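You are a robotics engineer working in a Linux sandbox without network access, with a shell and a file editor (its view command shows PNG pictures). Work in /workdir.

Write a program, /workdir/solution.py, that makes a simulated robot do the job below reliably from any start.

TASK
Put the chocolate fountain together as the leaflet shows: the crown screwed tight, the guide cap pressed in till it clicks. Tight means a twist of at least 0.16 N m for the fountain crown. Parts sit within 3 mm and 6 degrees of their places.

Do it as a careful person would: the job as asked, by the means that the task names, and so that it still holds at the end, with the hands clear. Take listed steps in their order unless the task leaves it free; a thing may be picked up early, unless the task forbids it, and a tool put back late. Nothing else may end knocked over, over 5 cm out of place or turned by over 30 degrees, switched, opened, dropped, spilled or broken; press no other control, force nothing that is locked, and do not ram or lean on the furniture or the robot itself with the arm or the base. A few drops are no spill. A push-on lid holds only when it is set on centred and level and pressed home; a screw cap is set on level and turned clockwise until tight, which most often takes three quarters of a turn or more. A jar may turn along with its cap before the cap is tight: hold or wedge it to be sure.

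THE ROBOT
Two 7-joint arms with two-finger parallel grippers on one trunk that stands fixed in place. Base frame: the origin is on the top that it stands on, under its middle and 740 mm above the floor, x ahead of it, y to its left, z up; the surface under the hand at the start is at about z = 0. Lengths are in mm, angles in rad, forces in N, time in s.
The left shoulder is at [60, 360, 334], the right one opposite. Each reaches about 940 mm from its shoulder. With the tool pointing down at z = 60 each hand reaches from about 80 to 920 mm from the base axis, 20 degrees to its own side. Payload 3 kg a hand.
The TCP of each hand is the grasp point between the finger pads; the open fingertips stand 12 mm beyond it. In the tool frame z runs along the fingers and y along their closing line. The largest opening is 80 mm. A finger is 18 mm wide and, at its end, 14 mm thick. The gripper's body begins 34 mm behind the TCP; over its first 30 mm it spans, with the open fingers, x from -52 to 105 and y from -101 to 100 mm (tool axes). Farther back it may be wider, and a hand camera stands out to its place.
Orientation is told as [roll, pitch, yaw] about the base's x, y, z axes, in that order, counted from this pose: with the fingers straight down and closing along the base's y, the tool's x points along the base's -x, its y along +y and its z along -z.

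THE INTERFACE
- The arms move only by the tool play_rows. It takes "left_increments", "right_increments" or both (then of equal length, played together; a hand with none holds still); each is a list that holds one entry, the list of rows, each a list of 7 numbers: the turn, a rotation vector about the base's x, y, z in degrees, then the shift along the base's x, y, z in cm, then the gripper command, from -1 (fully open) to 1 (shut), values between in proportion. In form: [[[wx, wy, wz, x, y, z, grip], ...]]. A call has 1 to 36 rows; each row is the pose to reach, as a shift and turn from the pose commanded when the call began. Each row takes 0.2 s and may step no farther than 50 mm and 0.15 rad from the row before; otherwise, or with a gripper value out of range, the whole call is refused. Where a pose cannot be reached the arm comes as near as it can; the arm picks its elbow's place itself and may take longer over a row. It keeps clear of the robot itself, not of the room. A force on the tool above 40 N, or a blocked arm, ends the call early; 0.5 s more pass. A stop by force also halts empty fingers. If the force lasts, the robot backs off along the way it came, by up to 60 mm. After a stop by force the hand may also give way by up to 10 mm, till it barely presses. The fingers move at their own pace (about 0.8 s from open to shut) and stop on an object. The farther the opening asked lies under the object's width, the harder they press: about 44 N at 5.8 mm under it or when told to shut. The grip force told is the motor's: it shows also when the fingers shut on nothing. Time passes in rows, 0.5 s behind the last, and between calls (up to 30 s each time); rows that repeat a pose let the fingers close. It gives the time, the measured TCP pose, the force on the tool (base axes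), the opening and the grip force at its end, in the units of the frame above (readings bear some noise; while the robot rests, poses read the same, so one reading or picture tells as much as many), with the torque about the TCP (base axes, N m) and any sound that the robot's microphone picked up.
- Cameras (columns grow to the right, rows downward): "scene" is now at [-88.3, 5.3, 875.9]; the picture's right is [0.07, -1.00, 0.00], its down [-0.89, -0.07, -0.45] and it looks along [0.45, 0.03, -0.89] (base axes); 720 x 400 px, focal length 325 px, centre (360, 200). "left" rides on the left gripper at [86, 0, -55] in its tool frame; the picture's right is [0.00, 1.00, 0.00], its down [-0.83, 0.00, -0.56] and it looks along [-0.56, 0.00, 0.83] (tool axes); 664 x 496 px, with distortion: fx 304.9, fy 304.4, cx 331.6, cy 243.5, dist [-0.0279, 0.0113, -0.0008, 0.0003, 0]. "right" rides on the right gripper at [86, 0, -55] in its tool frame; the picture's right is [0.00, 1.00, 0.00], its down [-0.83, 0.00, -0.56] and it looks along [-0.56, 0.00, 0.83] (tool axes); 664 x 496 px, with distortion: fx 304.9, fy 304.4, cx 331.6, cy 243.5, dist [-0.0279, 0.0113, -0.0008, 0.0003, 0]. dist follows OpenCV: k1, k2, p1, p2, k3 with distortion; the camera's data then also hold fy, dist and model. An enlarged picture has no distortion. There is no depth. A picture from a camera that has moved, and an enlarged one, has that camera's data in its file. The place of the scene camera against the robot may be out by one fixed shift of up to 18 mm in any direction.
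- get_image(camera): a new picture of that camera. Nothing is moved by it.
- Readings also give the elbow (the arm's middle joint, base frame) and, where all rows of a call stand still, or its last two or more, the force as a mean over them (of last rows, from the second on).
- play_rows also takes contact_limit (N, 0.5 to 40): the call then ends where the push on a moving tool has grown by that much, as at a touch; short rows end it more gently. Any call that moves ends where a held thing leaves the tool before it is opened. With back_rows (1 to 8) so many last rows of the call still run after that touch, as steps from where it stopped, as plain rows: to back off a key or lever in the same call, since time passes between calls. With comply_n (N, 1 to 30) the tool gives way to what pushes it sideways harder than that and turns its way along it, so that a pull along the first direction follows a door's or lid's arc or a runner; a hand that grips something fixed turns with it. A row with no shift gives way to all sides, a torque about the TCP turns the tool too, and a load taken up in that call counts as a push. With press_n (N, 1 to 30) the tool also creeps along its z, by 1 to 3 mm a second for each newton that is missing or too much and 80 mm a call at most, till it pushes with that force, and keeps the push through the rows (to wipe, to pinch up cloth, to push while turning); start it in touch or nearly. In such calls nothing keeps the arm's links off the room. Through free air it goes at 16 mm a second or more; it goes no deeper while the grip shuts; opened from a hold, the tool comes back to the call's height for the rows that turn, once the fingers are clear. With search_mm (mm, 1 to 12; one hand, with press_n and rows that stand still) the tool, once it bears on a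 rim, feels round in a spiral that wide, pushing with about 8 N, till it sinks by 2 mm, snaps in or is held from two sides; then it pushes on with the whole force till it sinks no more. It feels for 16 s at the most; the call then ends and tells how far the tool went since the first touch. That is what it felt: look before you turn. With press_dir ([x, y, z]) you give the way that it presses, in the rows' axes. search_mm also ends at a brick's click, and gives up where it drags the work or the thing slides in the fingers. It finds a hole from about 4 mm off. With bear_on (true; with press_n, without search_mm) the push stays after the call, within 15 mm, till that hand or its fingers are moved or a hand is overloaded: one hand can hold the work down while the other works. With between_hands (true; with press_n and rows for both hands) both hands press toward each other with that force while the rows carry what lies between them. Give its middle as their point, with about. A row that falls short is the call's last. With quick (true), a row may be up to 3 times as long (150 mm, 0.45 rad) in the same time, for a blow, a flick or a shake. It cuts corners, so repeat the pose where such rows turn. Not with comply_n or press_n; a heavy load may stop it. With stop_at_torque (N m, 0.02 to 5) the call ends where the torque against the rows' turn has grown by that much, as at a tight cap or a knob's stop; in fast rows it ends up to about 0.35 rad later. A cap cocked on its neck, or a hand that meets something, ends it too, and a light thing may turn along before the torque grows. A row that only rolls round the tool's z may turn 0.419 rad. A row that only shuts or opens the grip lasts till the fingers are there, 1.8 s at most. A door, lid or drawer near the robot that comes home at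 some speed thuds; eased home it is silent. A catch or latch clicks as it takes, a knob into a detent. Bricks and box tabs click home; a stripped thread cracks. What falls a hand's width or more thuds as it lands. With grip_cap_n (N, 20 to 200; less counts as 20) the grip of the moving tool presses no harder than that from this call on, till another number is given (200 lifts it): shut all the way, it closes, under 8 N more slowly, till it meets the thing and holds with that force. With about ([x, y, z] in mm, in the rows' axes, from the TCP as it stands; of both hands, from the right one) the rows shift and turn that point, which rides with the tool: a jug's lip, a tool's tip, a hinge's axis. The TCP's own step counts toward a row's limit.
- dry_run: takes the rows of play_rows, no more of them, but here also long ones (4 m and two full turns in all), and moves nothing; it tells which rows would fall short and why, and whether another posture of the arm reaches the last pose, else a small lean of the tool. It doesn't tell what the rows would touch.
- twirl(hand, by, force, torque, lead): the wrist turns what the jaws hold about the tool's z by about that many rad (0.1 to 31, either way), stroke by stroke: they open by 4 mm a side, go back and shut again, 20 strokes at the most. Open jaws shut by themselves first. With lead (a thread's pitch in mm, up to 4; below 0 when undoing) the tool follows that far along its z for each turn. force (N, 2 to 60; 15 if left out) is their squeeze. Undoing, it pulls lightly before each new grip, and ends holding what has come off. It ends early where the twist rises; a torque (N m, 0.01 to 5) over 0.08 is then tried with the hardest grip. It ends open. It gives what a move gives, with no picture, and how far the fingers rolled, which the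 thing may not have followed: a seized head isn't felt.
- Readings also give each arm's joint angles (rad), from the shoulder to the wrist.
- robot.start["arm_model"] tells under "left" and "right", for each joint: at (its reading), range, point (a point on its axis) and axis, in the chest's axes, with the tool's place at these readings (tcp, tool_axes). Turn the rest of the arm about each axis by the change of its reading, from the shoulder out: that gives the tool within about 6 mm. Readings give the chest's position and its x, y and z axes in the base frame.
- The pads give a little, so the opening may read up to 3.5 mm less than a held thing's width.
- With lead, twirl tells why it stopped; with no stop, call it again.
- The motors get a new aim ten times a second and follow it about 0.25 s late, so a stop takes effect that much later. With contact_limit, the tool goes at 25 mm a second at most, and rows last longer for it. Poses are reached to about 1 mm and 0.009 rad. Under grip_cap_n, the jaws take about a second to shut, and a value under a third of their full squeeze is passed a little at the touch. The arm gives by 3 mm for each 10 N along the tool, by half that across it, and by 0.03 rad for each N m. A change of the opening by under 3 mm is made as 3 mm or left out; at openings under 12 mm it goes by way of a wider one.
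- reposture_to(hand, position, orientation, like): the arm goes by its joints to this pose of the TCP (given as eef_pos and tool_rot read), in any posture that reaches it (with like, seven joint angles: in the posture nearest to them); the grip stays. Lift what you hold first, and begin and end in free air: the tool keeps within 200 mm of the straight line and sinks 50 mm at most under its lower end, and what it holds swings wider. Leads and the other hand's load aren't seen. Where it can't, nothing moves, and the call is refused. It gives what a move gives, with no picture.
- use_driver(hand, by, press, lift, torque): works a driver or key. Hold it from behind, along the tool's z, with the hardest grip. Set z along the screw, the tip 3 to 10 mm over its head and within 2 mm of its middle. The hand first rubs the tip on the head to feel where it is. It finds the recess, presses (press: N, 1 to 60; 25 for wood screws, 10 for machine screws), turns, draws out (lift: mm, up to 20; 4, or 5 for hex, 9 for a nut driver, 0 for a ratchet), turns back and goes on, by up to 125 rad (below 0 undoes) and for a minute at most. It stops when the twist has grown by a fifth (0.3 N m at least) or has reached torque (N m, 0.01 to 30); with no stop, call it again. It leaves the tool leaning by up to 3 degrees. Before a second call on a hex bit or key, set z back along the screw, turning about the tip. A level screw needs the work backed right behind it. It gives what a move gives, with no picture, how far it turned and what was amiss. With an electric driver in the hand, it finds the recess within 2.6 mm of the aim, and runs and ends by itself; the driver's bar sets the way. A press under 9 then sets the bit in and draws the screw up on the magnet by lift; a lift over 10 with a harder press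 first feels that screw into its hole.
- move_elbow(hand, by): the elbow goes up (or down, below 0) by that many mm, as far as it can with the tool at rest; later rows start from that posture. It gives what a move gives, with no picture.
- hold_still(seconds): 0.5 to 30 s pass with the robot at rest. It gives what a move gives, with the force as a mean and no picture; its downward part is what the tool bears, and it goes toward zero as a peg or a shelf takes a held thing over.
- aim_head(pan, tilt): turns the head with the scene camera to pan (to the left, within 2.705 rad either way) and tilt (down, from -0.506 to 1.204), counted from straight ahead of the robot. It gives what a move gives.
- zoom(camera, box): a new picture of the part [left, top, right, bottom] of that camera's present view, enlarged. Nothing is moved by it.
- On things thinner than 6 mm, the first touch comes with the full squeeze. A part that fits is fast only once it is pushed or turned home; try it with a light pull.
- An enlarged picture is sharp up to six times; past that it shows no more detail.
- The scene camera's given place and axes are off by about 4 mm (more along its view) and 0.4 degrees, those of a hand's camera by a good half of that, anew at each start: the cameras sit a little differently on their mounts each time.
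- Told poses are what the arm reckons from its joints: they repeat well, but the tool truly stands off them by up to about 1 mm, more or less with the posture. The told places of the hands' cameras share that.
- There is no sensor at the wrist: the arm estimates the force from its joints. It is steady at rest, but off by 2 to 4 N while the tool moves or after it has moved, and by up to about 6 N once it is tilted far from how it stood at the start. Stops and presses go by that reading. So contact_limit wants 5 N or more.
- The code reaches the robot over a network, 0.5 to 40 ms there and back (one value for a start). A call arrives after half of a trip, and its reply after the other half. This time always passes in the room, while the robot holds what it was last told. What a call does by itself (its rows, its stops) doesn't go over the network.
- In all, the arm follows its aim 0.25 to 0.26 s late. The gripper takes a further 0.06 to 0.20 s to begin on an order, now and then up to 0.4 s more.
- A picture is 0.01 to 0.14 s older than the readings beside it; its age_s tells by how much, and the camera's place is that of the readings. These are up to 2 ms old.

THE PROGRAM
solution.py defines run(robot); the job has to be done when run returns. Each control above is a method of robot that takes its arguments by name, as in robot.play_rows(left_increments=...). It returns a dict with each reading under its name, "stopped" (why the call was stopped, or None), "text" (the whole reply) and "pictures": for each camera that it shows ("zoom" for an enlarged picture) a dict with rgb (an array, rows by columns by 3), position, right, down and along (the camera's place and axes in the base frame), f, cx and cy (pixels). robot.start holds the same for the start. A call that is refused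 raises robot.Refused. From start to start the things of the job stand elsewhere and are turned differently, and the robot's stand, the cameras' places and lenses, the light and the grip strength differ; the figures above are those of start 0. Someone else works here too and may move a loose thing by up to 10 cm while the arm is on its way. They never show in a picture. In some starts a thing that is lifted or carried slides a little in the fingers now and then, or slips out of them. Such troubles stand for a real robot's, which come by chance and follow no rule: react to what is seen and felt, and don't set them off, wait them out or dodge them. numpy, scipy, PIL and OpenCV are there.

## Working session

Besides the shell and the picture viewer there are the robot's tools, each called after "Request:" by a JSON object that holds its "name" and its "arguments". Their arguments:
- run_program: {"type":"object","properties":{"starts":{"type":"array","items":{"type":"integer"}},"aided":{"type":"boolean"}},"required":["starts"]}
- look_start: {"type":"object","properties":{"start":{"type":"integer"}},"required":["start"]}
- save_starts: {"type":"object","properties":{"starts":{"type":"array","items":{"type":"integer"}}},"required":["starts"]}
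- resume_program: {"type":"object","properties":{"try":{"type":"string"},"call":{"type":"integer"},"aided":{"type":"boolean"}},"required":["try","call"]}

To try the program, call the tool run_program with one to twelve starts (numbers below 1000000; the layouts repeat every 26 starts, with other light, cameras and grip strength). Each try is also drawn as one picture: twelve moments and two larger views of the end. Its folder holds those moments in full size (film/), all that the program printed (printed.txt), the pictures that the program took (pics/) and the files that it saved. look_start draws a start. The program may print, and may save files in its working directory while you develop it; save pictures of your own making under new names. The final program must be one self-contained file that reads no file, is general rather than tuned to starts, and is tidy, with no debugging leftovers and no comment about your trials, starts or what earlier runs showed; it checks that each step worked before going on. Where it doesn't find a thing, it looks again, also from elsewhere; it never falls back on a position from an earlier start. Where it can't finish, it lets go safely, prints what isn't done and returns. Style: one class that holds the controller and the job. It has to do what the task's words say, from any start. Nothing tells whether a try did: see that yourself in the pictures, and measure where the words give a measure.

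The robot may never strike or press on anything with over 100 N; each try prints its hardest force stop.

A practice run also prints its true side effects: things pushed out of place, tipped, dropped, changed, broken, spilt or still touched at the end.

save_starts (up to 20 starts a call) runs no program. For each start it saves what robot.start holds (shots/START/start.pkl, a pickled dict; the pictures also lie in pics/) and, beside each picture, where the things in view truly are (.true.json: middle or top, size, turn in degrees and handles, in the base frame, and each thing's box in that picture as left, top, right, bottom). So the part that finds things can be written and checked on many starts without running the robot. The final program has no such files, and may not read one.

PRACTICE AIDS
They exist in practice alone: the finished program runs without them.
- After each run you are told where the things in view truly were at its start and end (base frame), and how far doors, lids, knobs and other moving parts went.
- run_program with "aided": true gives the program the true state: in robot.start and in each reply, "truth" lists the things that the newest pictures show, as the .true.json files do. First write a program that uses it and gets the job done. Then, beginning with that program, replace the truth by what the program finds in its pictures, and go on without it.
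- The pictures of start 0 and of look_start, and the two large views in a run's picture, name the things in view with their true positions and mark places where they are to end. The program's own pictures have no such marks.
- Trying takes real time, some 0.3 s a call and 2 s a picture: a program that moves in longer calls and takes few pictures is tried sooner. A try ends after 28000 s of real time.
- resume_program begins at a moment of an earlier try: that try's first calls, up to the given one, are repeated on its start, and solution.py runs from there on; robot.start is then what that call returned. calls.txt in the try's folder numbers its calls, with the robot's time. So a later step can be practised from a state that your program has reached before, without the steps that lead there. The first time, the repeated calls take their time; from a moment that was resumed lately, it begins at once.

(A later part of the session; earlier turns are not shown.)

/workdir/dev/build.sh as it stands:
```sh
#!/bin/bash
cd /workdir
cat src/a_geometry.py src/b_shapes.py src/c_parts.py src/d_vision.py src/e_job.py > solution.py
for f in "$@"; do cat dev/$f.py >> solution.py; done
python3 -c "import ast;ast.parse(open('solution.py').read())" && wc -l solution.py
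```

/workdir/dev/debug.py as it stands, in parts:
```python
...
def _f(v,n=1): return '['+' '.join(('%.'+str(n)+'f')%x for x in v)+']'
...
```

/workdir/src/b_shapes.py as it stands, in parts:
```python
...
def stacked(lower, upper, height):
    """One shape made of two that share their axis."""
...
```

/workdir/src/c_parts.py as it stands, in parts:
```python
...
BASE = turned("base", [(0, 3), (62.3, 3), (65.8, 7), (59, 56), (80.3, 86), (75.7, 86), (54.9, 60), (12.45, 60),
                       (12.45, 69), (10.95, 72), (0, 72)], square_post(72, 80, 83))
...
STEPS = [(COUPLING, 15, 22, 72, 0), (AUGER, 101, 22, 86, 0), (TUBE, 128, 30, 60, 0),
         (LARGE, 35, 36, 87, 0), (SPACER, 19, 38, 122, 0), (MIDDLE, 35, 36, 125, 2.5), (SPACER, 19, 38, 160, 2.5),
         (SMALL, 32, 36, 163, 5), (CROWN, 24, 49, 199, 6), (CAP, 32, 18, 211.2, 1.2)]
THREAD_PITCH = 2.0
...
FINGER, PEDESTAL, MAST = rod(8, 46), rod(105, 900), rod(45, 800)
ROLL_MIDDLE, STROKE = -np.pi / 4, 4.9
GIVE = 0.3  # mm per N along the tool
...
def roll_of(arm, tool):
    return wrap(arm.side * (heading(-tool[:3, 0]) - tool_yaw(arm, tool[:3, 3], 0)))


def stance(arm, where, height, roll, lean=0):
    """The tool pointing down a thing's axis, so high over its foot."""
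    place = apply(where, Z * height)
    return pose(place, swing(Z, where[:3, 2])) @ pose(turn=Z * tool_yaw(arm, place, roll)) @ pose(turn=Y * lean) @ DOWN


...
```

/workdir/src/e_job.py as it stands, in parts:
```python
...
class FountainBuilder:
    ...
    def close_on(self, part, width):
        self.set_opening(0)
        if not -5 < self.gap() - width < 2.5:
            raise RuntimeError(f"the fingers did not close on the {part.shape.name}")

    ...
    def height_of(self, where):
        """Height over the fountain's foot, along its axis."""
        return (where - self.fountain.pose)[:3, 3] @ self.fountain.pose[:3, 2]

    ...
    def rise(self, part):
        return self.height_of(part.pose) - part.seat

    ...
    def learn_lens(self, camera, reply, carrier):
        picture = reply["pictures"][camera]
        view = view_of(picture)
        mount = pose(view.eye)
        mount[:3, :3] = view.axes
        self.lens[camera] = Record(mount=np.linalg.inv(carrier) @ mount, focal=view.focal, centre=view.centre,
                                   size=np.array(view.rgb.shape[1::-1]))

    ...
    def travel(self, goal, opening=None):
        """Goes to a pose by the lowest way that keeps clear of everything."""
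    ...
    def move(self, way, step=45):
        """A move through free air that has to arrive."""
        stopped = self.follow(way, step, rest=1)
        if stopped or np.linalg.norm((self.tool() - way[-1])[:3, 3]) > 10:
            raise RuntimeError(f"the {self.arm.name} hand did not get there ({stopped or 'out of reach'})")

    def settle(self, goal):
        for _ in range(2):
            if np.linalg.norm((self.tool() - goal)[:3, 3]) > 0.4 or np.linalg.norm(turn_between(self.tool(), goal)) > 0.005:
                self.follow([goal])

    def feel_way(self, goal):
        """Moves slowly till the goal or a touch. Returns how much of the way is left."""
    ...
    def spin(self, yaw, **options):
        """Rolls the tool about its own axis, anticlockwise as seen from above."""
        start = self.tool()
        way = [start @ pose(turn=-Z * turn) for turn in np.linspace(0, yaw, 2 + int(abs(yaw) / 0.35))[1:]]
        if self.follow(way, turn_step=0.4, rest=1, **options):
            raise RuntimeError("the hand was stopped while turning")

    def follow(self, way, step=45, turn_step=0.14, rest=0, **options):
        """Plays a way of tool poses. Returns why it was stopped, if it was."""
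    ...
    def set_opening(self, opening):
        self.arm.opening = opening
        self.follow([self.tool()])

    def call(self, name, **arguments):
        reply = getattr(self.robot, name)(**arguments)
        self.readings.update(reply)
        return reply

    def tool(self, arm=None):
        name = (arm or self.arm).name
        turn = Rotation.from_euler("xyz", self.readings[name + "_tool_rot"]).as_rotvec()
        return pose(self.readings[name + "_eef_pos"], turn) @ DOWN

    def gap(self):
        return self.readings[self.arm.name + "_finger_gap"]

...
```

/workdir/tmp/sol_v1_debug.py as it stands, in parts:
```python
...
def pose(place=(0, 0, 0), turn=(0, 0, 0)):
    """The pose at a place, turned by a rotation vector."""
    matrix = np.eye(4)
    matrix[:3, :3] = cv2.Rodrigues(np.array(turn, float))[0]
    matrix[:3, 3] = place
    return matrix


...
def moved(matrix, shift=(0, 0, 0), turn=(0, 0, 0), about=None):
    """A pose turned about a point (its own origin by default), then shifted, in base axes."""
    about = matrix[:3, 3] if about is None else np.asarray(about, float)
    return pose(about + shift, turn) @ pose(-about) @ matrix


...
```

```bash
cd /workdir; cut -c1-200 runs/024_start20/printed.txt | head -120
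```

```text
stock #8 base[498 -30] coup? auge[438 -235] tube[646 -262] larg[443 340] spac[485 -399] midd[431 136] spac[602 -336] smal[610 162] crow[512 228] cap[572 298] real 83
inspect #10 t31 base [492.5 -33.1 12.4] tilt 0.0 yaw -1.2 m[0.93]  ERR [-2.5 -3.1 0.4] tilt 0.0 yaw -1.2
inspect #12 t37 base [497.7 -31.8 12.5] tilt 0.0 yaw -0.0 m[0.96]  ERR [2.7 -1.8 0.5] tilt 0.0 yaw -0.0
inspect #14 t42 base [496.4 -26.5 12.1] tilt 0.0 yaw -0.9 m[0.95]  ERR [1.4 3.5 0.1] tilt 0.0 yaw -0.9
lens error right [1.49 -3.48 -0.31]
stock #16 base[495 -30] coup? auge[438 -235] tube[646 -262] larg[443 340] spac[485 -399] midd[430 134] spac[602 -336] smal[605 159] crow[509 226] cap[572 298] real 195
inspect #18 t51 base [494.7 -30.0 11.9] tilt 0.0 yaw 0.1 m[0.95]  ERR [-0.3 -0.0 -0.1] tilt 0.0 yaw 0.1
inspect #25 t68 base [497.4 -27.5 10.7] tilt 0.0 yaw 0.0 m[0.92]  ERR [2.4 2.5 -1.3] tilt 0.0 yaw 0.0
inspect #27 t72 base [496.2 -32.1 10.4] tilt 0.0 yaw 0.4 m[0.94]  ERR [1.2 -2.1 -1.6] tilt 0.0 yaw 0.4
inspect #29 t77 base [491.4 -30.5 10.3] tilt 0.0 yaw 0.3 m[0.95]  ERR [-3.6 -0.5 -1.7] tilt 0.0 yaw 0.3
lens error left [-3.10 1.38 1.55]
stock #31 base[495 -30] coup? auge[435 -229] tube[640 -257] larg[442 337] spac[481 -391] midd[429 136] spac[596 -330] smal[604 161] crow[508 226] cap[569 295] real 334
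stock #39 base[495 -29] coup[608 -59] auge[434 -228] tube[640 -256] larg[444 338] spac[481 -390] midd[430 137] spac[595 -329] smal[606 162] crow[509 226] cap[569 295] real 430
inspect #41 t121 coupling [607.5 -59.0 12.0] tilt 0.0 yaw 55.6 m[0.92]  ERR [-0.5 1.0 -6.0] tilt 0.0 yaw -0.4
grasp left roll -1.4 lean 0.50 room 8 strain 0.1 elbow [333.9, 262.0, 483.0] q [0.2 0.9 0.5 1.6 -0.6 0.8 -1.8]
   LOW ELBOW #43 left [369.0, 272.1, 394.2] [607.3, -58.4, 30.0]
   LOW ELBOW #44 left [369.0, 272.1, 394.2] [607.2, -58.5, 30.0]
hold #47 t132 coupling [618.7 72.8 52.3] tilt 0.4 yaw 89.0 m[0.89]  ERR [-0.3 0.8 -5.7] tilt 0.0 yaw 0.0
    in hand [9.2 -1.4 15.4] was [8.7 -0.0 15.8] axis [-27.5 -0.2] gap 20.8
   #48 {'contact_limit': 7} pos [620.7, 71.2, 29.9] F [0.5, 2.2, 1.5] T [0.01, -0.18, 0.16] gap 20.8 touch []
   #49 {'contact_limit': 7} pos [620.8, 71.4, 29.9] F [0.8, 1.9, 0.9] T [-0.03, -0.15, 0.15] gap 20.8 touch []
release #49 at -72.2 over seat F [0.8, 1.9, 0.9]
stock #53 base[494 -29] coup[621 73] auge[434 -228] tube[640 -256] larg[444 338] spac[481 -390] midd[430 137] spac[595 -329] smal[605 161] crow[509 226] cap[569 295] real 551
inspect #55 t147 coupling [620.2 72.4 12.1] tilt 0.0 yaw 88.8 m[0.87]  ERR [-0.8 0.4 -5.9] tilt 0.0 yaw -0.2
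grasp left roll -0.7 lean 0.00 room 29 strain 0.0 elbow [317.9, 312.0, 528.9] q [0.0 0.7 0.4 1.9 -0.5 0.7 -1.2]
top #61 t156 base [494.0 -29.4 11.8] tilt 0.1 yaw -0.0 m[0.87]  ERR [-1.0 0.6 -0.2] tilt 0.0 yaw -0.0
hold #62 t156 coupling [457.9 -13.6 123.1] tilt 0.4 yaw 90.7 m[0.83]  ERR [-1.2 0.4 -5.9] tilt 0.0 yaw -0.3
    in hand [-1.0 -0.9 15.0] was [-0.6 -0.1 15.1] axis [-0.2 -0.3] gap 20.2
   #66 {'contact_limit': 7} pos [495.5, -29.0, 98.6] F [0.7, 2.5, 2.0] T [-0.14, -0.07, 0.13] gap 20.2 touch []
release #66 at -0.2 over seat F [0.7, 2.5, 2.0]
seat -0.5 #70 t167 coupling [493.8 -29.2 83.2] tilt 0.2 yaw 90.0 m[0.92]  ERR [-1.2 0.8 -6.8] tilt 0.0 yaw -0.0
stock #72 foun[495 -28] auge[435 -229] tube[641 -256] larg[444 338] spac[481 -392] midd[430 137] spac[596 -330] smal[605 161] crow[509 226] cap[569 295] real 673
inspect #75 t174 auger [434.7 -229.6 11.8] tilt 0.0 yaw -90.2 m[0.92]  ERR [-0.3 0.4 -0.2] tilt 0.0 yaw -0.2
grasp left roll 0.8 lean 0.00 room 71 strain 0.0 elbow [246.0, 183.0, 535.9] q [0.6 0.7 0.5 1.6 -0.4 1.0 0.2]
top #81 t186 base [494.6 -28.3 12.7] tilt 0.4 yaw 89.5 m[0.93]  ERR [-0.6 1.5 0.7] tilt 0.0 yaw -0.5
hold #83 t186 auger [527.1 -9.5 123.8] tilt 1.2 yaw -89.4 m[0.93]  ERR [-0.5 -0.8 -1.2] tilt 0.0 yaw 0.6
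    in hand [0.7 -0.2 101.9] was [0.5 0.0 101.4] axis [-1.0 -0.1] gap 21.9
release #87 at -1.5 over seat F [0.2, 1.6, 3.2]
seat -1.5 #92 t196 auger [494.4 -29.1 97.2] tilt 0.4 yaw -91.7 m[0.94]  ERR [-0.5 0.4 -0.8] tilt 0.0 yaw 0.3
stock #95 foun[495 -28] tube[640 -257] larg[444 338] spac[481 -392] midd[430 137] spac[595 -330] smal[605 161] crow[509 226] cap[569 295] real 823
inspect #97 t208 tube [639.8 -256.8 11.7] tilt 0.0 yaw 0.0 m[0.91]  ERR [-0.2 0.2 -0.3] tilt 0.0
grasp right roll 0.7 lean 0.00 room 105 strain 0.0 elbow [225.0, -338.9, 614.9] q [0.1 0.3 0.1 2.1 -0.0 0.8 -0.0]
top #103 t218 base [494.7 -29.5 12.7] tilt 0.4 yaw -129.2 m[0.74]  ERR [-0.5 0.2 0.7] tilt 0.0 yaw -39.2
hold #104 t218 tube [528.0 -69.3 240.4] tilt 0.6 yaw 28.5 m[0.88]  ERR [-0.7 0.3 0.4] tilt 1.0
    in hand [0.7 -0.7 128.4] was [1.3 -0.9 128.6] axis [-0.1 0.3] gap 30.0
   #108 {'contact_limit': 7} pos [495.2, -30.2, 200.4] F [-0.7, 1.4, 1.2] T [-0.22, -0.22, 0.09] gap 30.0 touch []
release #108 at -0.7 over seat F [-0.7, 1.4, 1.2]
seat -1.6 #112 t235 tube [494.3 -29.3 71.1] tilt 0.3 yaw 28.4 m[0.72]  ERR [0.5 0.4 -0.9] tilt 0.0
stock #115 foun[495 -30] larg[442 337] spac[481 -392] midd[429 136] spac[595 -330] smal[603 162] crow[509 225] cap[571 294] real 974
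inspect #117 t246 large tier [442.5 336.7 12.0] tilt 0.0 yaw 0.0 m[0.88]  ERR [-0.5 0.7 -0.5] tilt 0.0
grasp left roll 0.8 lean 0.00 room 54 strain 0.0 elbow [165.8, 358.0, 643.2] q [-0.1 0.1 0.2 2.8 -0.0 0.3 -0.0]
top #123 t256 base [494.7 -27.0 12.7] tilt 0.4 yaw -129.5 m[0.82]  ERR [-0.5 2.7 0.7] tilt 0.0 yaw -39.5
hold #124 t256 large tier [554.5 30.3 241.8] tilt 0.8 yaw -39.1 m[0.93]  ERR [-0.5 0.1 0.3] tilt 0.0
    in hand [0.5 -0.0 34.9] was [0.4 -0.2 34.7] axis [-0.3 0.3] gap 35.6
release #126 at 62.6 over seat F [0.3, 0.7, -0.4]
seat -0.8 #132 t270 large tier [493.9 -28.8 98.9] tilt 0.3 yaw -39.0 m[0.95]  ERR [-0.1 1.2 0.4] tilt 0.0
stock #135 foun[495 -27] spac[482 -391] midd[429 136] spac[597 -330] smal[603 162] crow[509 225] cap[571 294] real 1118
inspect #137 t282 spacer [480.3 -390.6 11.9] tilt 0.0 yaw 0.0 m[0.92]  ERR [-0.7 0.4 -0.1] tilt 0.0
grasp right roll 0.7 lean 0.00 room 53 strain 0.0 elbow [207.2, -370.0, 625.9] q [-0.1 0.2 -0.0 2.6 0.0 0.3 -0.0]
top #143 t292 base [495.0 -28.6 12.7] tilt 0.4 yaw -128.3 m[0.75]  ERR [-0.2 1.2 0.7] tilt 0.0 yaw -38.3
hold #144 t292 spacer [528.8 -59.0 240.9] tilt 0.4 yaw 50.4 m[0.92]  ERR [-0.2 -0.1 -0.1] tilt 0.0
    in hand [0.3 0.2 18.6] was [0.5 -0.0 18.8] axis [0.0 0.1] gap 37.3
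release #148 at 44.0 over seat F [-0.1, 0.5, 1.0]
seat -0.6 #152 t303 spacer [493.8 -29.5 134.1] tilt 0.2 yaw 50.4 m[0.95]  ERR [-0.3 0.5 0.1] tilt 0.0
stock #154 foun[496 -30] midd[430 135] spac[597 -330] smal[605 160] crow[510 226] cap[572 298] real 1222
inspect #156 t308 middle tier [429.4 134.9 12.1] tilt 0.0 yaw -0.0 m[0.86]  ERR [-0.6 -0.1 -0.4] tilt 0.0
grasp right roll 0.5 lean 0.00 room 24 strain 0.0 elbow [250.9, -209.0, 551.1] q [0.5 0.6 0.4 1.9 -0.4 0.7 -0.1]
top #162 t318 base [495.8 -29.1 11.1] tilt 0.5 yaw -127.8 m[0.84]  ERR [0.5 0.9 -0.9] tilt 0.0 yaw -37.8
hold #163 t318 middle tier [561.0 -61.7 239.9] tilt 0.4 yaw -8.4 m[0.90]  ERR [-0.1 0.3 0.4] tilt 0.0
    in hand [0.3 0.2 35.1] was [0.5 -0.1 34.9] axis [-0.2 0.2] gap 34.6
release #167 at 25.0 over seat F [-0.1, 1.0, 1.7]
seat 1.0 #171 t329 middle tier [493.8 -29.7 137.1] tilt 0.1 yaw -8.2 m[0.89]  ERR [-0.2 0.3 0.6] tilt 0.0
stock #173 foun[496 -29] spac[596 -330] smal[605 160] crow[510 226] cap[572 298] real 1325
inspect #175 t336 spacer [594.5 -329.6 12.1] tilt 0.0 yaw 0.0 m[0.90]  ERR [-0.5 0.4 0.1] tilt 0.0
grasp right roll 0.7 lean 0.00 room 53 strain 0.0 elbow [265.0, -362.0, 588.1] q [-0.1 0.4 0.1 2.3 -0.1 0.5 0.0]
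top #181 t345 base [496.0 -29.3 11.1] tilt 0.5 yaw -127.5 m[0.77]  ERR [0.6 0.7 -0.9] tilt 0.0 yaw -37.5
hold #182 t345 spacer [525.4 -62.9 238.7] tilt 0.4 yaw 37.4 m[0.89]  ERR [-0.7 0.2 -0.3] tilt 0.0
    in hand [-0.1 -0.2 18.7] was [0.2 -0.0 18.5] axis [-0.2 0.1] gap 36.2
release #185 at 6.6 over seat F [0.2, 0.8, 2.2]
seat 0.9 #189 t355 spacer [494.8 -29.4 172.0] tilt 0.1 yaw 37.4 m[0.88]  ERR [-0.2 0.6 0.0] tilt 0.0
stock #192 foun[496 -29] smal[605 161] crow[508 226] cap[570 296] real 1449
inspect #194 t366 small tier [605.6 160.5 12.1] tilt 0.0 yaw -0.0 m[0.81]  ERR [-0.4 0.5 -0.4] tilt 0.0
grasp left roll 0.8 lean 0.00 room 36 strain 0.0 elbow [279.8, 332.0, 574.2] q [0.0 0.5 0.3 2.1 -0.3 0.6 0.2]
top #200 t375 base [495.9 -29.8 11.1] tilt 0.5 yaw -125.2 m[0.84]  ERR [0.5 0.3 -0.9] tilt 0.0 yaw -35.2
hold #201 t375 small tier [538.4 16.5 239.3] tilt 0.5 yaw -22.3 m[0.83]  ERR [-0.6 0.3 -0.2] tilt 0.0
    in hand [-0.2 0.1 32.7] was [-0.3 0.1 31.9] axis [-0.4 -0.2] gap 34.8
   #205 {'contact_limit': 7} pos [494.2, -29.1, 209.7] F [0.8, 1.6, 2.3] T [0.05, -0.03, 0.15] gap 34.8 touch []
   #206 {'contact_limit': 7} pos [494.3, -29.2, 209.6] F [-0.2, 2.1, 3.2] T [0.01, -0.07, 0.18] gap 34.8 touch []
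release #206 at 2.8 over seat F [-0.2, 2.1, 3.2]
seat 3.0 #210 t387 small tier [494.3 -29.2 177.1] tilt 0.5 yaw -22.1 m[0.76]  ERR [-0.6 0.7 -0.4] tilt 0.0
   #217 {'press_n': 9} pos [494.7, -30.1, 204.9] F [-0.2, 1.4, 8.1] T [-0.16, -0.02, 0.07] gap 35.4  []
   twist 0.06 (9,)
   #224 {'press_n': 9} pos [494.5, -30.3, 204.9] F [-0.1, -1.4, 8.2] T [-0.13, -0.12, 0.23] gap 35.1  []
   twist 0.11 (9,)
seat 0.9 #229 t418 small tier [494.0 -28.5 175.0] tilt 0.5 yaw -22.1 m[0.89]  ERR [-0.1 1.5 0.5] tilt 0.0
stock #231 foun[496 -30] crow[508 226] cap[571 295] real 1830
inspect #233 t427 crown [508.7 225.5 11.9] tilt 0.0 yaw 0.0 m[0.90]  ERR [-0.3 0.5 -0.1] tilt 0.0
grasp left roll 0.8 lean 0.00 room 33 strain 0.0 elbow [234.9, 380.9, 609.0] q [-0.4 0.3 0.6 2.5 -0.5 0.4 0.3]
top #239 t436 base [495.4 -29.6 11.1] tilt 0.5 yaw -126.1 m[0.69]  ERR [0.0 0.5 -0.9] tilt 0.0 yaw -36.1
hold #240 t436 crown [537.8 1.8 239.4] tilt 3.2 yaw -34.9 m[0.89]  ERR [-0.7 0.4 0.4] tilt 3.0
    in hand [0.2 1.2 24.5] was [0.0 0.0 23.5] axis [-0.2 -2.8] gap 47.2
   #244 {'contact_limit': 7} pos [494.0, -29.6, 241.4] F [0.9, 1.6, 1.3] T [-0.11, 0.13, 0.1] gap 47.2 touch []
   #245 {'contact_limit': 7} pos [494.1, -29.7, 241.4] F [0.5, 1.6, 1.7] T [-0.24, 0.0, 0.13] gap 47.2 touch []
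release #245 at 6.7 over seat F [0.5, 1.6, 1.7]
seat 6.2 #249 t446 crown [494.4 -28.9 216.4] tilt 0.2 yaw -34.8 m[0.92]  ERR [-0.6 0.0 -0.6] tilt 0.0
   crown rel yaw 255
   #256 {'press_n': 8} pos [494.1, -29.8, 227.1] F [-0.4, 1.6, 9.1] T [-0.19, 0.23, 0.17] gap 40.0  []
   twist 0.02 (8,)
   #263 {'press_n': 8} pos [494.5, -29.7, 226.1] F [-1.2, 2.3, 10.4] T [0.2, 0.01, 0.07] gap 38.9  []
   twist -0.13 (8,)
   #270 {'press_n': 8} pos [493.6, -30.2, 224.7] F [0.9, 1.9, 7.7] T [-0.52, 0.12, 0.1] gap 39.7  []
   twist 0.03 (8,)
   #277 {'press_n': 25} pos [495.4, -30.5, 222.5] F [-2.5, 3.3, 24.3] T [-0.08, 0.07, 0.34] gap 39.7  []
   twist 0.15 (25,)
   #284 {'press_n': 25} pos [495.7, -31.1, 221.6] F [0.2, 4.3, 24.4] T [-0.34, -0.07, 0.16] gap 38.6  []
   twist 0.05 (25,)
   #291 {'press_n': 28} pos [495.6, -30.8, 209.3] F [0.1, 6.0, 28.0] T [-0.2, -0.01, 0.17] gap 38.6  []
   twist 0.15 (28,)
   #298 {'press_n': 30} pos [495.0, -30.4, 216.0] F [-3.6, 5.9, 28.5] T [0.05, 0.36, 0.36] gap 38.6  []
   twist 0.25 (30,)
```

View /workdir/runs/024_start20/film.png

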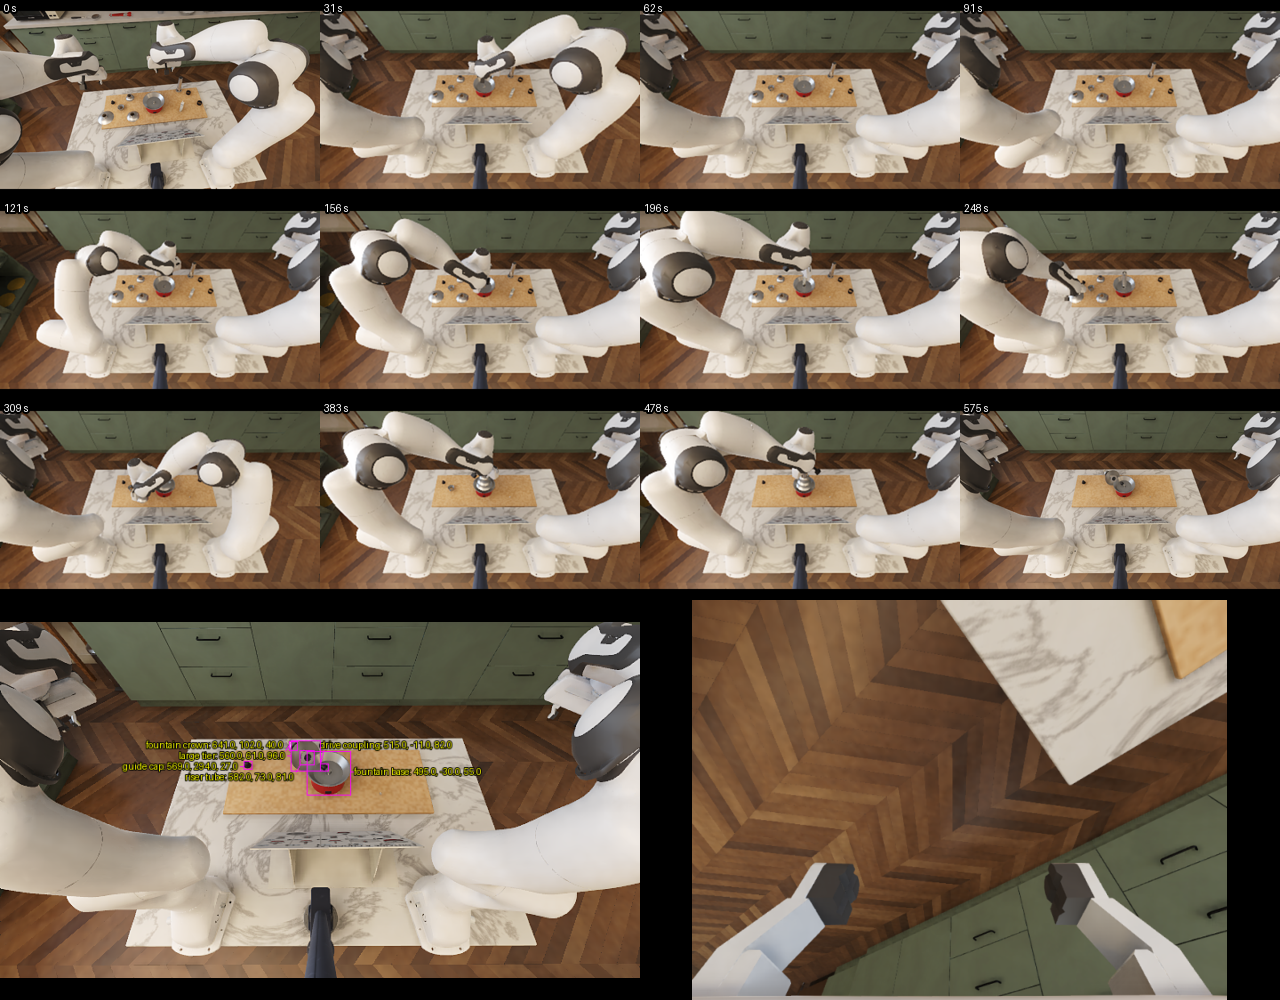

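```bash
cd /workdir; ls runs/024_start20 runs/024_start20/film; sed -n 272,306p runs/024_start20/calls.txt | cut -c1-260
```

```text
runs/024_start20:
calls.txt
film
film.png
pics
printed.txt
solution.py

runs/024_start20/film:
00_0s.png
01_31s.png
02_62s.png
03_91s.png
04_121s.png
05_156s.png
06_196s.png
07_248s.png
08_309s.png
09_383s.png
10_478s.png
11_575s.png
272 486.8 s play_rows
273 490.5 s play_rows
274 491.3 s play_rows
275 492.0 s play_rows
276 493.6 s play_rows
277 497.8 s play_rows
278 498.5 s play_rows
279 500.1 s play_rows
280 503.6 s play_rows
281 504.3 s play_rows
282 505.0 s play_rows
283 506.7 s play_rows
284 510.8 s play_rows
285 511.6 s play_rows
286 513.1 s play_rows
287 516.8 s play_rows
288 517.5 s play_rows
289 518.3 s play_rows
290 519.9 s play_rows
291 524.1 s play_rows
292 524.8 s play_rows
293 526.3 s play_rows
294 529.9 s play_rows
295 530.6 s play_rows
296 531.3 s play_rows
297 532.9 s play_rows
298 537.1 s play_rows
299 537.8 s play_rows
300 539.2 s play_rows
301 540.7 s play_rows
302 543.7 s play_rows
303 543.7 s zoom
304 545.9 s play_rows
305 545.9 s zoom
306 546.9 s play_rows
```

```bash
cd /workdir; cut -c1-220 runs/024_start15/printed.txt | head -42; echo; cut -c1-200 runs/024_start14/printed.txt | head -32
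```

```text
stock #8 base[637 -264]T5 coup[619 -108] auge[429 -223] tube[388 -366] larg[464 349] spac[472 -149] midd[390 138] spac[558 -416]T32 smal[623 75] crow[521 168] cap[561 303] real 88
inspect #10 t37 middle tier [395.5 131.3 11.0] tilt 0.0 yaw 0.0 m[0.87]  ERR [2.5 -0.7 -1.5] tilt 0.0
inspect #12 t41 middle tier [393.8 135.2 10.8] tilt 0.0 yaw 0.0 m[0.91]  ERR [0.8 3.2 -1.7] tilt 0.0
inspect #14 t44 middle tier [390.0 133.6 10.9] tilt 0.0 yaw 0.0 m[0.87]  ERR [-3.0 1.6 -1.6] tilt 0.0
lens error right [-2.46 -1.58 1.09]
stock #16 base[637 -268]T5 coup[621 -112] auge[429 -223] tube[388 -366] larg[464 349] spac[472 -149] midd[393 133] spac[559 -419]T31 smal[623 75] crow[521 168] cap[561 303] real 211
inspect #18 t53 base [635.9 -267.2 9.3] tilt 5.7 yaw 2.6 m[0.93]  ERR [0.2 -0.1 0.1] tilt 6.0 yaw -0.4
stock #20 base[636 -268]T5 coup[622 -112] auge[429 -223] tube[388 -366] larg[464 349] spac[472 -149] midd[393 133] spac[559 -419]T31 smal[625 69] crow[521 168] cap[561 303] real 234
inspect #22 t60 coupling [619.5 -111.8 11.4] tilt 0.0 yaw 9.2 m[0.94]  ERR [0.5 0.2 -6.6] tilt 0.0 yaw 0.2
grasp right roll 2.1 lean 0.00 room 25 strain 0.7 elbow [299.0, -294.2, 546.9] q [0.2 0.6 0.2 2.0 -0.2 0.6 1.5]
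top #28 t71 base [635.8 -267.6 9.9] tilt 5.5 yaw 3.3 m[0.91]  ERR [-0.1 -0.3 0.7] tilt 6.0 yaw 0.3
hold #29 t71 coupling [667.6 -299.3 117.9] tilt 9.4 yaw 92.3 m[0.61]  ERR [-0.3 1.0 -7.2] tilt 6.0 yaw -0.7
    in hand [-0.2 0.4 15.9] was [0.1 0.1 15.0] axis [-4.3 -0.3] gap 20.1
   #33 {'contact_limit': 7} pos [643.9, -267.2, 96.3] F [1.2, 0.6, 0.8] T [0.16, 0.09, 0.17] gap 20.1 touch []
release #33 at -1.0 over seat F [1.2, 0.6, 0.8]
seat -0.5 #37 t82 coupling [643.6 -266.8 80.9] tilt 5.6 yaw 93.6 m[0.91]  ERR [-0.7 0.2 -6.1] tilt 6.0 yaw -0.4
stock #39 foun[638 -268]T4 auge[432 -225] tube[390 -369] larg[464 349] spac[475 -153] midd[393 133] spac[561 -421]T31 smal[625 69] crow[521 168] cap[561 303] real 377
inspect #42 t88 auger [430.0 -224.9 11.3] tilt 0.0 yaw -89.9 m[0.91]  ERR [0.0 1.1 -0.7] tilt 0.0 yaw -0.9
grasp right roll 0.8 lean 0.00 room 53 strain 0.0 elbow [59.1, -303.1, 656.0] q [-0.3 -0.3 0.7 2.7 0.3 0.6 -0.2]
top #48 t100 base [638.8 -268.3 10.2] tilt 3.9 yaw 93.7 m[0.77]  ERR [1.7 -1.1 1.1] tilt 6.0 yaw 0.7
hold #50 t100 auger [661.1 -304.1 119.7] tilt 4.6 yaw -86.3 m[0.90]  ERR [0.2 1.1 -0.5] tilt 4.0 yaw -1.3
    in hand [0.6 0.1 101.2] was [-0.2 -0.2 101.1] axis [-0.6 0.3] gap 21.7
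release #54 at -1.3 over seat F [0.6, 0.4, 1.7]
seat -1.3 #62 t116 auger [644.3 -266.8 94.7] tilt 4.0 yaw -86.5 m[0.21]  ERR [-12.1 -0.9 0.6] tilt 15.0 yaw -0.5
Trying again: the auger is not on its seat.
stock #66 foun[637 -268]T5 auge[644 -267]?T4 tube[390 -369] larg[464 349] spac[475 -153] midd[393 133] spac[559 -420]T31 smal[625 69] crow[521 168] cap[561 303] real 539
inspect #73 t136 large tier [465.4 341.7 10.9] tilt 0.0 yaw 0.0 m[0.89]  ERR [-0.6 -0.3 -1.6] tilt 0.0
inspect #75 t140 large tier [465.0 343.5 10.9] tilt 0.0 yaw 0.0 m[0.90]  ERR [-1.0 1.5 -1.6] tilt 0.0
inspect #77 t144 large tier [466.7 343.5 10.9] tilt 0.0 yaw 0.0 m[0.91]  ERR [0.7 1.5 -1.6] tilt 0.0
lens error left [1.15 -0.20 1.09]
stock #79 foun[637 -268]T5 auge[644 -267]?T4 tube[390 -369] larg[466 343] spac[474 -154] midd[393 133] spac[561 -420]T31 smal[625 69] crow[523 163] cap[563 298] real 628
stock #87 foun[636 -267]T6 auge[644 -267]?T4 tube[389 -367] larg[466 343] spac[471 -153] midd[392 133] spac[558 -417]T31 smal[625 70] crow[523 161] cap[562 296] real 724
Trying again: the auger can't be found.
stock #92 foun[637 -268]T5 auge[644 -267]?T4 tube[389 -367] larg[466 343] spac[471 -153] midd[392 133] spac[559 -420]T31 smal[625 70] crow[523 161] cap[562 296] real 769
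stock #99 foun[637 -268]T5 auge[644 -267]?T4 tube[390 -369] larg[466 343] spac[474 -154] midd[393 133] spac[561 -420]T31 smal[625 69] crow[523 162] cap[564 298] real 819
stock #107 foun[636 -267]T6 auge[644 -267]?T4 tube[389 -367] larg[466 343] spac[471 -153] midd[393 134] spac[558 -418]T31 smal[625 70] crow[523 161] cap[562 296] real 911
Trying again: the auger can't be found.
stock #112 foun[637 -268]T5 auge[644 -267]?T4 tube[389 -367] larg[466 343] spac[471 -153] midd[393 134] spac[559 -420]T31 smal[625 70] crow[523 161] cap[562 296] real 952
stock #119 foun[637 -268]T5 auge[644 -267]?T4 tube[390 -369] larg[466 343] spac[474 -154] midd[393 133] spac[561 -420]T31 smal[626 69] crow[523 162] cap[565 298] real 1001
stock #127 foun[636 -267]T6 auge[644 -267]?T4 tube[389 -367] larg[466 343] spac[471 -153] midd[393 133] spac[558 -418]T31 smal[625 70] crow[523 161] cap[562 296] real 1082
Trying again: the auger can't be found.
stock #132 foun[637 -268]T5 auge[644 -267]?T4 tube[389 -367] larg[466 343] spac[471 -153] midd[393 133] spac[559 -420]T31 smal[625 70] crow[523 161] cap[562 296] real 1122

stock #8 base[411 -11] coup? auge[227 -112] tube[83 -166] larg[619 319] spac[300 -334] midd[484 154] spac[214 -347] smal[608 -34] crow[650 133] cap[590 82] real 84
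inspect #10 t30 base [400.3 -17.9 12.2] tilt 0.0 yaw -44.6 m[0.93]  ERR [0.3 0.1 0.2] tilt 0.0 yaw 0.4
inspect #12 t37 base [398.5 -17.3 11.8] tilt 0.0 yaw -44.7 m[0.93]  ERR [-1.5 0.7 -0.2] tilt 0.0 yaw 0.3
inspect #14 t41 base [397.9 -19.3 12.2] tilt 0.0 yaw -45.8 m[0.90]  ERR [-2.1 -1.3 0.2] tilt 0.0 yaw -0.8
lens error right [-1.18 0.67 -0.05]
stock #16 base[400 -19] coup? auge[227 -112] tube[83 -166] larg[619 319] spac[300 -334] midd[470 144] spac[214 -347] smal[592 -42] crow[650 133] cap[574 73] real 201
inspect #18 t50 base [398.9 -18.8 11.9] tilt 0.0 yaw -45.4 m[0.94]  ERR [-1.1 -0.8 -0.1] tilt 0.0 yaw -0.4
inspect #21 t62 base [398.9 -18.8 11.9] tilt 0.0 yaw -45.4 m[0.46]  ERR [-1.1 -0.8 -0.1] tilt 0.0 yaw -0.4
Trying again: the base is not where it was.
inspect #25 t69 large tier [603.5 304.7 17.4] tilt 0.0 yaw 0.0 m[0.90]  ERR [0.5 -3.3 4.9] tilt 0.0
inspect #27 t73 large tier [601.8 308.9 17.4] tilt 0.0 yaw 0.0 m[0.89]  ERR [-1.2 0.9 4.9] tilt 0.0
inspect #29 t77 large tier [606.0 310.7 17.3] tilt 0.0 yaw 0.0 m[0.87]  ERR [3.0 2.7 4.8] tilt 0.0
lens error left [2.82 -1.51 -5.37]
stock #35 base[401 -18] coup? auge[217 -118] tube[75 -171] larg[605 307] spac[290 -340] midd[473 144] spac[203 -353] smal[593 -42] crow[635 123] cap[576 72] real 359
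stock #41 base[401 -18] coup? auge[218 -118] tube[75 -170] larg[605 307] spac[288 -338] midd[472 145] spac[202 -351] smal[594 -40] crow[634 123] cap[573 71] real 419
Trying again: the drive coupling can't be found.
stock #49 base[401 -19] coup? auge[218 -118] tube[75 -170] larg[606 307] spac[290 -341] midd[473 144] spac[203 -354] smal[592 -42] crow[635 123] cap[577 71] real 474
stock #55 base[401 -18] coup[353 -131] auge[217 -116] tube[75 -170] larg[606 307] spac[288 -338] midd[472 145] spac[201 -351] smal[595 -39] crow[634 123] cap[572 70] real 527
inspect #57 t144 coupling [353.0 -131.0 11.7] tilt 0.0 yaw 42.9 m[0.88]  ERR [2.0 -0.0 -6.3] tilt 0.0 yaw -0.1
grasp left roll -0.9 lean 0.50 room 7 strain 0.0 elbow [230.1, 201.1, 563.3] q [0.6 0.6 0.4 2.1 -0.4 0.6 0.1]
hold #63 t155 coupling [352.0 -215.3 52.8] tilt 0.2 yaw 45.2 m[0.90]  ERR [1.0 -0.3 -6.2] tilt 0.0 yaw 0.2
    in hand [-8.5 0.5 15.6] was [-8.4 -0.1 16.0] axis [27.8 0.1] gap 20.4
   #64 {'contact_limit': 7} pos [351.5, -214.9, 29.5] F [1.6, 0.3, 3.2] T [-0.12, 0.36, 0.14] gap 20.4 touch []
   #65 {'contact_limit': 7} pos [351.9, -214.9, 29.4] F [0.1, -0.5, 1.3] T [0.04, -0.02, 0.0] gap 20.4 touch []
release #65 at -73.3 over seat F [0.1, -0.5, 1.3]
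stock #69 base[401 -18] coup[353 -218] auge[217 -116] tube[75 -170] larg[606 307] spac[289 -340] midd[472 145] spac[202 -354] smal[595 -39] crow[634 123] cap[572 70] real 647
inspect #71 t169 coupling [352.5 -215.5 11.9] tilt 0.0 yaw 46.1 m[0.92]  ERR [1.5 -0.5 -6.1] tilt 0.0 yaw 0.1
grasp left roll 0.7 lean 0.00 room 46 strain 0.0 elbow [233.1, 157.1, 522.1] q [0.8 0.7 0.4 1.8 -0.4 0.7 0.2]
top #77 t179 base [400.6 -18.2 12.0] tilt 0.3 yaw -45.0 m[0.92]  ERR [0.7 0.0 -0.0] tilt 0.0 yaw -0.0
hold #78 t179 coupling [366.2 -1.5 123.2] tilt 0.2 yaw -3.4 m[0.87]  ERR [1.3 -0.4 -5.8] tilt 0.0 yaw 0.6
    in hand [0.5 0.9 15.3] was [-0.4 0.1 15.3] axis [-0.0 -0.4] gap 20.2
   #82 {'contact_limit': 7} pos [400.2, -17.7, 99.2] F [1.0, 0.5, 2.2] T [-0.14, 0.16, -0.03] gap 20.2 touch []
```

```bash
cd /workdir
cat > dev/resume.py <<'EOF'

import pickle as _p
class Resumed(FountainBuilder):
    def __init__(s,robot,arm,fountain,nparts,lens_error,mount=None):
        s.robot,s.readings,s.lens=robot,dict(robot.start),{}
        s.n=0; s.T={}; s.t0=_time.time(); s.views=[]; s.fits=[]
        s.arms=[Record(name=n,side=d,opening=80,lens_error=np.array(lens_error[n]),shoulder=np.array([60,360*d,334.])) for n,d in(('left',1),('right',-1))]
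        for s.arm in s.arms: s.learn_lens(s.arm.name,s.call('get_image',camera=s.arm.name),s.tool())
        s.arm=s.arms[arm=='right']
        s.fountain=Record(shape=BASE,pose=fountain,seen=True)
        s.parts=[Record(shape=shape,pose=None,seen=False,grip=grip,width=width,seat=seat,play=play) for shape,grip,width,seat,play in STEPS]
        for _ in range(nparts):
            p=s.parts.pop(0); s.fountain.shape=stacked(s.fountain.shape,p.shape,p.seat)
        s.column=[(MAST,pose())]+[(PEDESTAL,pose(a.shoulder*(1,1,0))) for a in s.arms]
        s.fixtures,s.board,s.held,s.hold=[],pose((505,-30,12),Z*np.pi/2),None,None
    def tr(s,tag,names=('crown','tube','small')):
        r=s.call('zoom',camera=s.arm.name,box=[100,150,564,496]); h=s.arm.name
        T={n:t for t in r.get('truth',[]) for n in names if n in t['name']}
        rel=' rel %.0f'%((T['crown']['yaw']-T['tube']['yaw'])%360) if 'crown' in T and 'tube' in T else ''
        print('%s #%d'%(tag,s.n),_f(s.readings[h+'_eef_pos']),'F',_f(s.readings[h+'_force']),'T',_f(s.readings[h+'_wrist_torque'],2),'gap',s.gap(),' '.join('%s%s y%.0f t%.0f'%(n[:2],_f(t['centre'],0),t['yaw'],t['tilt']) for n,t in T.items())+rel)
EOF
cat > dev/x1.py <<'EOF'

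def run(robot):
    s=Resumed(robot,'left',pose((495.4,-29.6,11.1),(0.008,0,0)),8,{'left':[-3.10,1.38,1.55],'right':[1.49,-3.48,-0.31]})
    s.fountain.pose=pose((494.6,-29.3,11.5))
    part=s.parts[0]; part.pose=pose((494.4,-28.9,216.4)); part.seen=True
    lead,axis=THREAD_PITCH*STROKE/(2*np.pi),Z
    s.tr('start')
    for force in [8,8,8,25,25,28,30]:
        height=s.height_of(part.pose)+13
        start=stance(s.arm,s.fountain.pose,height,s.arm.side*STROKE/2)
        if s.height_of(s.tool())>height+10:
            s.travel(stance(s.arm,s.fountain.pose,height+40,roll_of(s.arm,s.tool())),part.width+14)
            s.feel_way(moved(s.tool(),-40*axis))
        s.spin(s.arm.side*(roll_of(s.arm,start)-roll_of(s.arm,s.tool())))
        print('back',_f(s.tool()[:3,3]))
        s.settle(start); s.close_on(part,40); s.tr('closed')
        s.spin(-STROKE,press_n=force); s.tr('spun %d'%force)
        s.follow([moved(s.tool(),GIVE*force*axis)]); s.tr('eased')
        s.set_opening(part.width+14); s.tr('open')
        part.pose=moved(part.pose,-min(lead,s.rise(part))*axis)
    s.move([moved(s.tool(),55*axis)],15); s.tr('up')
EOF
dev/build.sh debug resume x1
```

```text
1169 solution.py
```

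Request:
{"name": "resume_program", "arguments": {"try": "024_start20", "call": 249, "aided": true}}

```text
start 20: the program ran to its end; ended at 541 s after 83 calls; force stops 0; side effects: none; picture: runs/025_start20/film.png
truly, at the start (base frame, mm): fountain base middle [495.0, -30.0, 55.0], turned 90.0 degrees; drive coupling middle [608.0, -60.0, 25.0], turned -34.0 degrees; white auger middle [435.0, -230.0, 77.0], turned 90.0 degrees; riser tube middle [640.0, -257.0, 86.0], turned -138.0 degrees; large tier middle [443.0, 336.0, 30.0], turned -96.0 degrees; black spacer middle [481.0, -391.0, 22.0], turned 150.0 degrees; middle tier middle [430.0, 135.0, 30.0], turned 90.0 degrees; black spacer middle [595.0, -330.0, 22.0], turned -158.0 degrees; small tier middle [606.0, 160.0, 30.0], turned 9.0 degrees; fountain crown middle [509.0, 225.0, 25.0], turned 176.0 degrees; guide cap middle [569.0, 294.0, 27.0], turned -1.0 degrees; fountain board middle [505.0, -30.0, 12.0], turned 90.0 degrees; fountain leaflet middle [188.0, -41.0, 133.0], turned 91.0 degrees
truly, at the end (base frame, mm): fountain base middle [495.0, -30.0, 55.0], turned 90.0 degrees; white auger middle [495.0, -30.0, 163.0], turned 88.0 degrees; riser tube middle [496.0, -30.0, 146.0], turned -103.0 degrees; large tier middle [495.0, -31.0, 116.0], turned -130.0 degrees; black spacer middle [495.0, -30.0, 144.0], turned 85.0 degrees; middle tier middle [495.0, -30.0, 154.0], turned -36.0 degrees; black spacer middle [496.0, -30.0, 182.0], turned 82.0 degrees; small tier middle [496.0, -30.0, 192.0], turned 171.0 degrees; fountain crown middle [496.0, -30.0, 224.0], turned 155.0 degrees; guide cap middle [569.0, 294.0, 27.0], turned -1.0 degrees; fountain board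 middle [505.0, -30.0, 12.0], turned 90.0 degrees; fountain leaflet middle [188.0, -41.0, 133.0], turned 91.0 degrees
 146] y-167 t0 sm[496 -30 192] y103 t0 cr[495 -30 224] y95 t0 rel 262
back [494.9 -29.4 218.6]
closed #54 [493.7 -29.5 223.6] F [2.2 1.5 -0.7] T [0.00 0.09 0.03] gap 39.2 tu[494 -29 146] y-167 t0 sm[494 -29 193] y103 t0 cr[494 -29 224] y95 t0 rel 262
   #55 {'press_n': 25} pos [495.5, -30.9, 223.4] F [-0.7, 2.8, 25.0] T [-0.45, 0.23, 0.3] gap 39.2  []
spun 25 #56 [495.5 -30.9 223.4] F [-0.7 2.8 25.0] T [-0.45 0.23 0.30] gap 39.2 tu[495 -31 146] y-87 t0 sm[495 -31 192] y-173 t0 cr[495 -31 224] y175 t0 rel 262
eased #58 [494.5 -30.8 223.4] F [1.5 0.0 9.3] T [-0.46 0.14 0.18] gap 39.2 tu[495 -30 146] y-87 t0 sm[494 -30 193] y-173 t0 cr[494 -30 224] y175 t0 rel 262
open #60 [494.8 -30.6 223.3] F [0.5 2.4 0.8] T [-0.05 -0.05 0.06] gap 62.9 tu[491 -34 148] y-87 t5 sm[487 -36 194] y-173 t5 cr[486 -38 225] y175 t5 rel 262
back [494.4 -29.7 224.0]
closed #65 [494.6 -29.7 223.7] F [1.8 1.4 10.5] T [-0.01 0.16 0.17] gap 39.2 tu[495 -30 146] y-166 t0 sm[495 -29 192] y103 t0 cr[495 -30 224] y96 t0 rel 262
   #66 {'press_n': 28} pos [495.6, -31.1, 223.3] F [0.0, 1.9, 28.9] T [-0.26, 0.14, 0.47] gap 39.2  []
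spun 28 #67 [495.6 -31.1 223.3] F [0.0 1.9 28.9] T [-0.26 0.14 0.47] gap 39.2 tu[495 -31 146] y-84 t0 sm[495 -31 192] y-171 t0 cr[495 -31 224] y176 t0 rel 260
eased #69 [494.6 -30.5 223.6] F [1.7 -0.5 9.9] T [-0.26 0.00 0.28] gap 39.2 tu[495 -30 146] y-85 t0 sm[494 -31 193] y-171 t0 cr[494 -30 224] y175 t0 rel 260
open #71 [494.5 -30.7 223.5] F [0.9 1.1 1.0] T [0.02 -0.07 0.23] gap 62.9 tu[491 -34 148] y-85 t5 sm[488 -37 194] y-171 t5 cr[486 -38 225] y175 t5 rel 260
back [494.0 -28.6 219.2]
closed #75 [494.8 -28.9 223.7] F [-1.0 0.9 -0.2] T [-0.12 -0.23 0.02] gap 39.7 tu[495 -30 146] y176 t0 sm[495 -30 193] y86 t0 cr[494 -29 224] y76 t0 rel 260
   #76 {'press_n': 30} pos [496.0, -30.7, 218.3] F [-4.8, 5.0, 30.2] T [-0.16, -0.13, 0.29] gap 39.7  []
spun 30 #77 [496.0 -30.7 218.3] F [-4.8 5.0 30.2] T [-0.16 -0.13 0.29] gap 39.7 tu[496 -31 146] y-102 t0 sm[496 -31 193] y171 t0 cr[496 -31 224] y155 t0 rel 257
eased #79 [495.3 -29.9 218.4] F [-1.1 1.6 9.4] T [-0.30 -0.50 0.25] gap 39.7 tu[496 -30 146] y-103 t0 sm[496 -30 192] y171 t0 cr[496 -31 224] y155 t0 rel 258
open #81 [495.3 -29.9 218.3] F [-0.7 1.1 1.6] T [-0.05 -0.27 0.17] gap 62.6 tu[496 -30 146] y-103 t0 sm[496 -30 192] y171 t0 cr[496 -30 224] y155 t0 rel 258
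up #83 [494.5 -29.3 269.4] F [-1.3 0.9 0.0] T [-0.01 -0.22 0.00] gap 62.6 tu[496 -30 146] y-103 t0 sm[496 -30 192] y171 t0 cr[496 -30 224] y155 t0 rel 258
```

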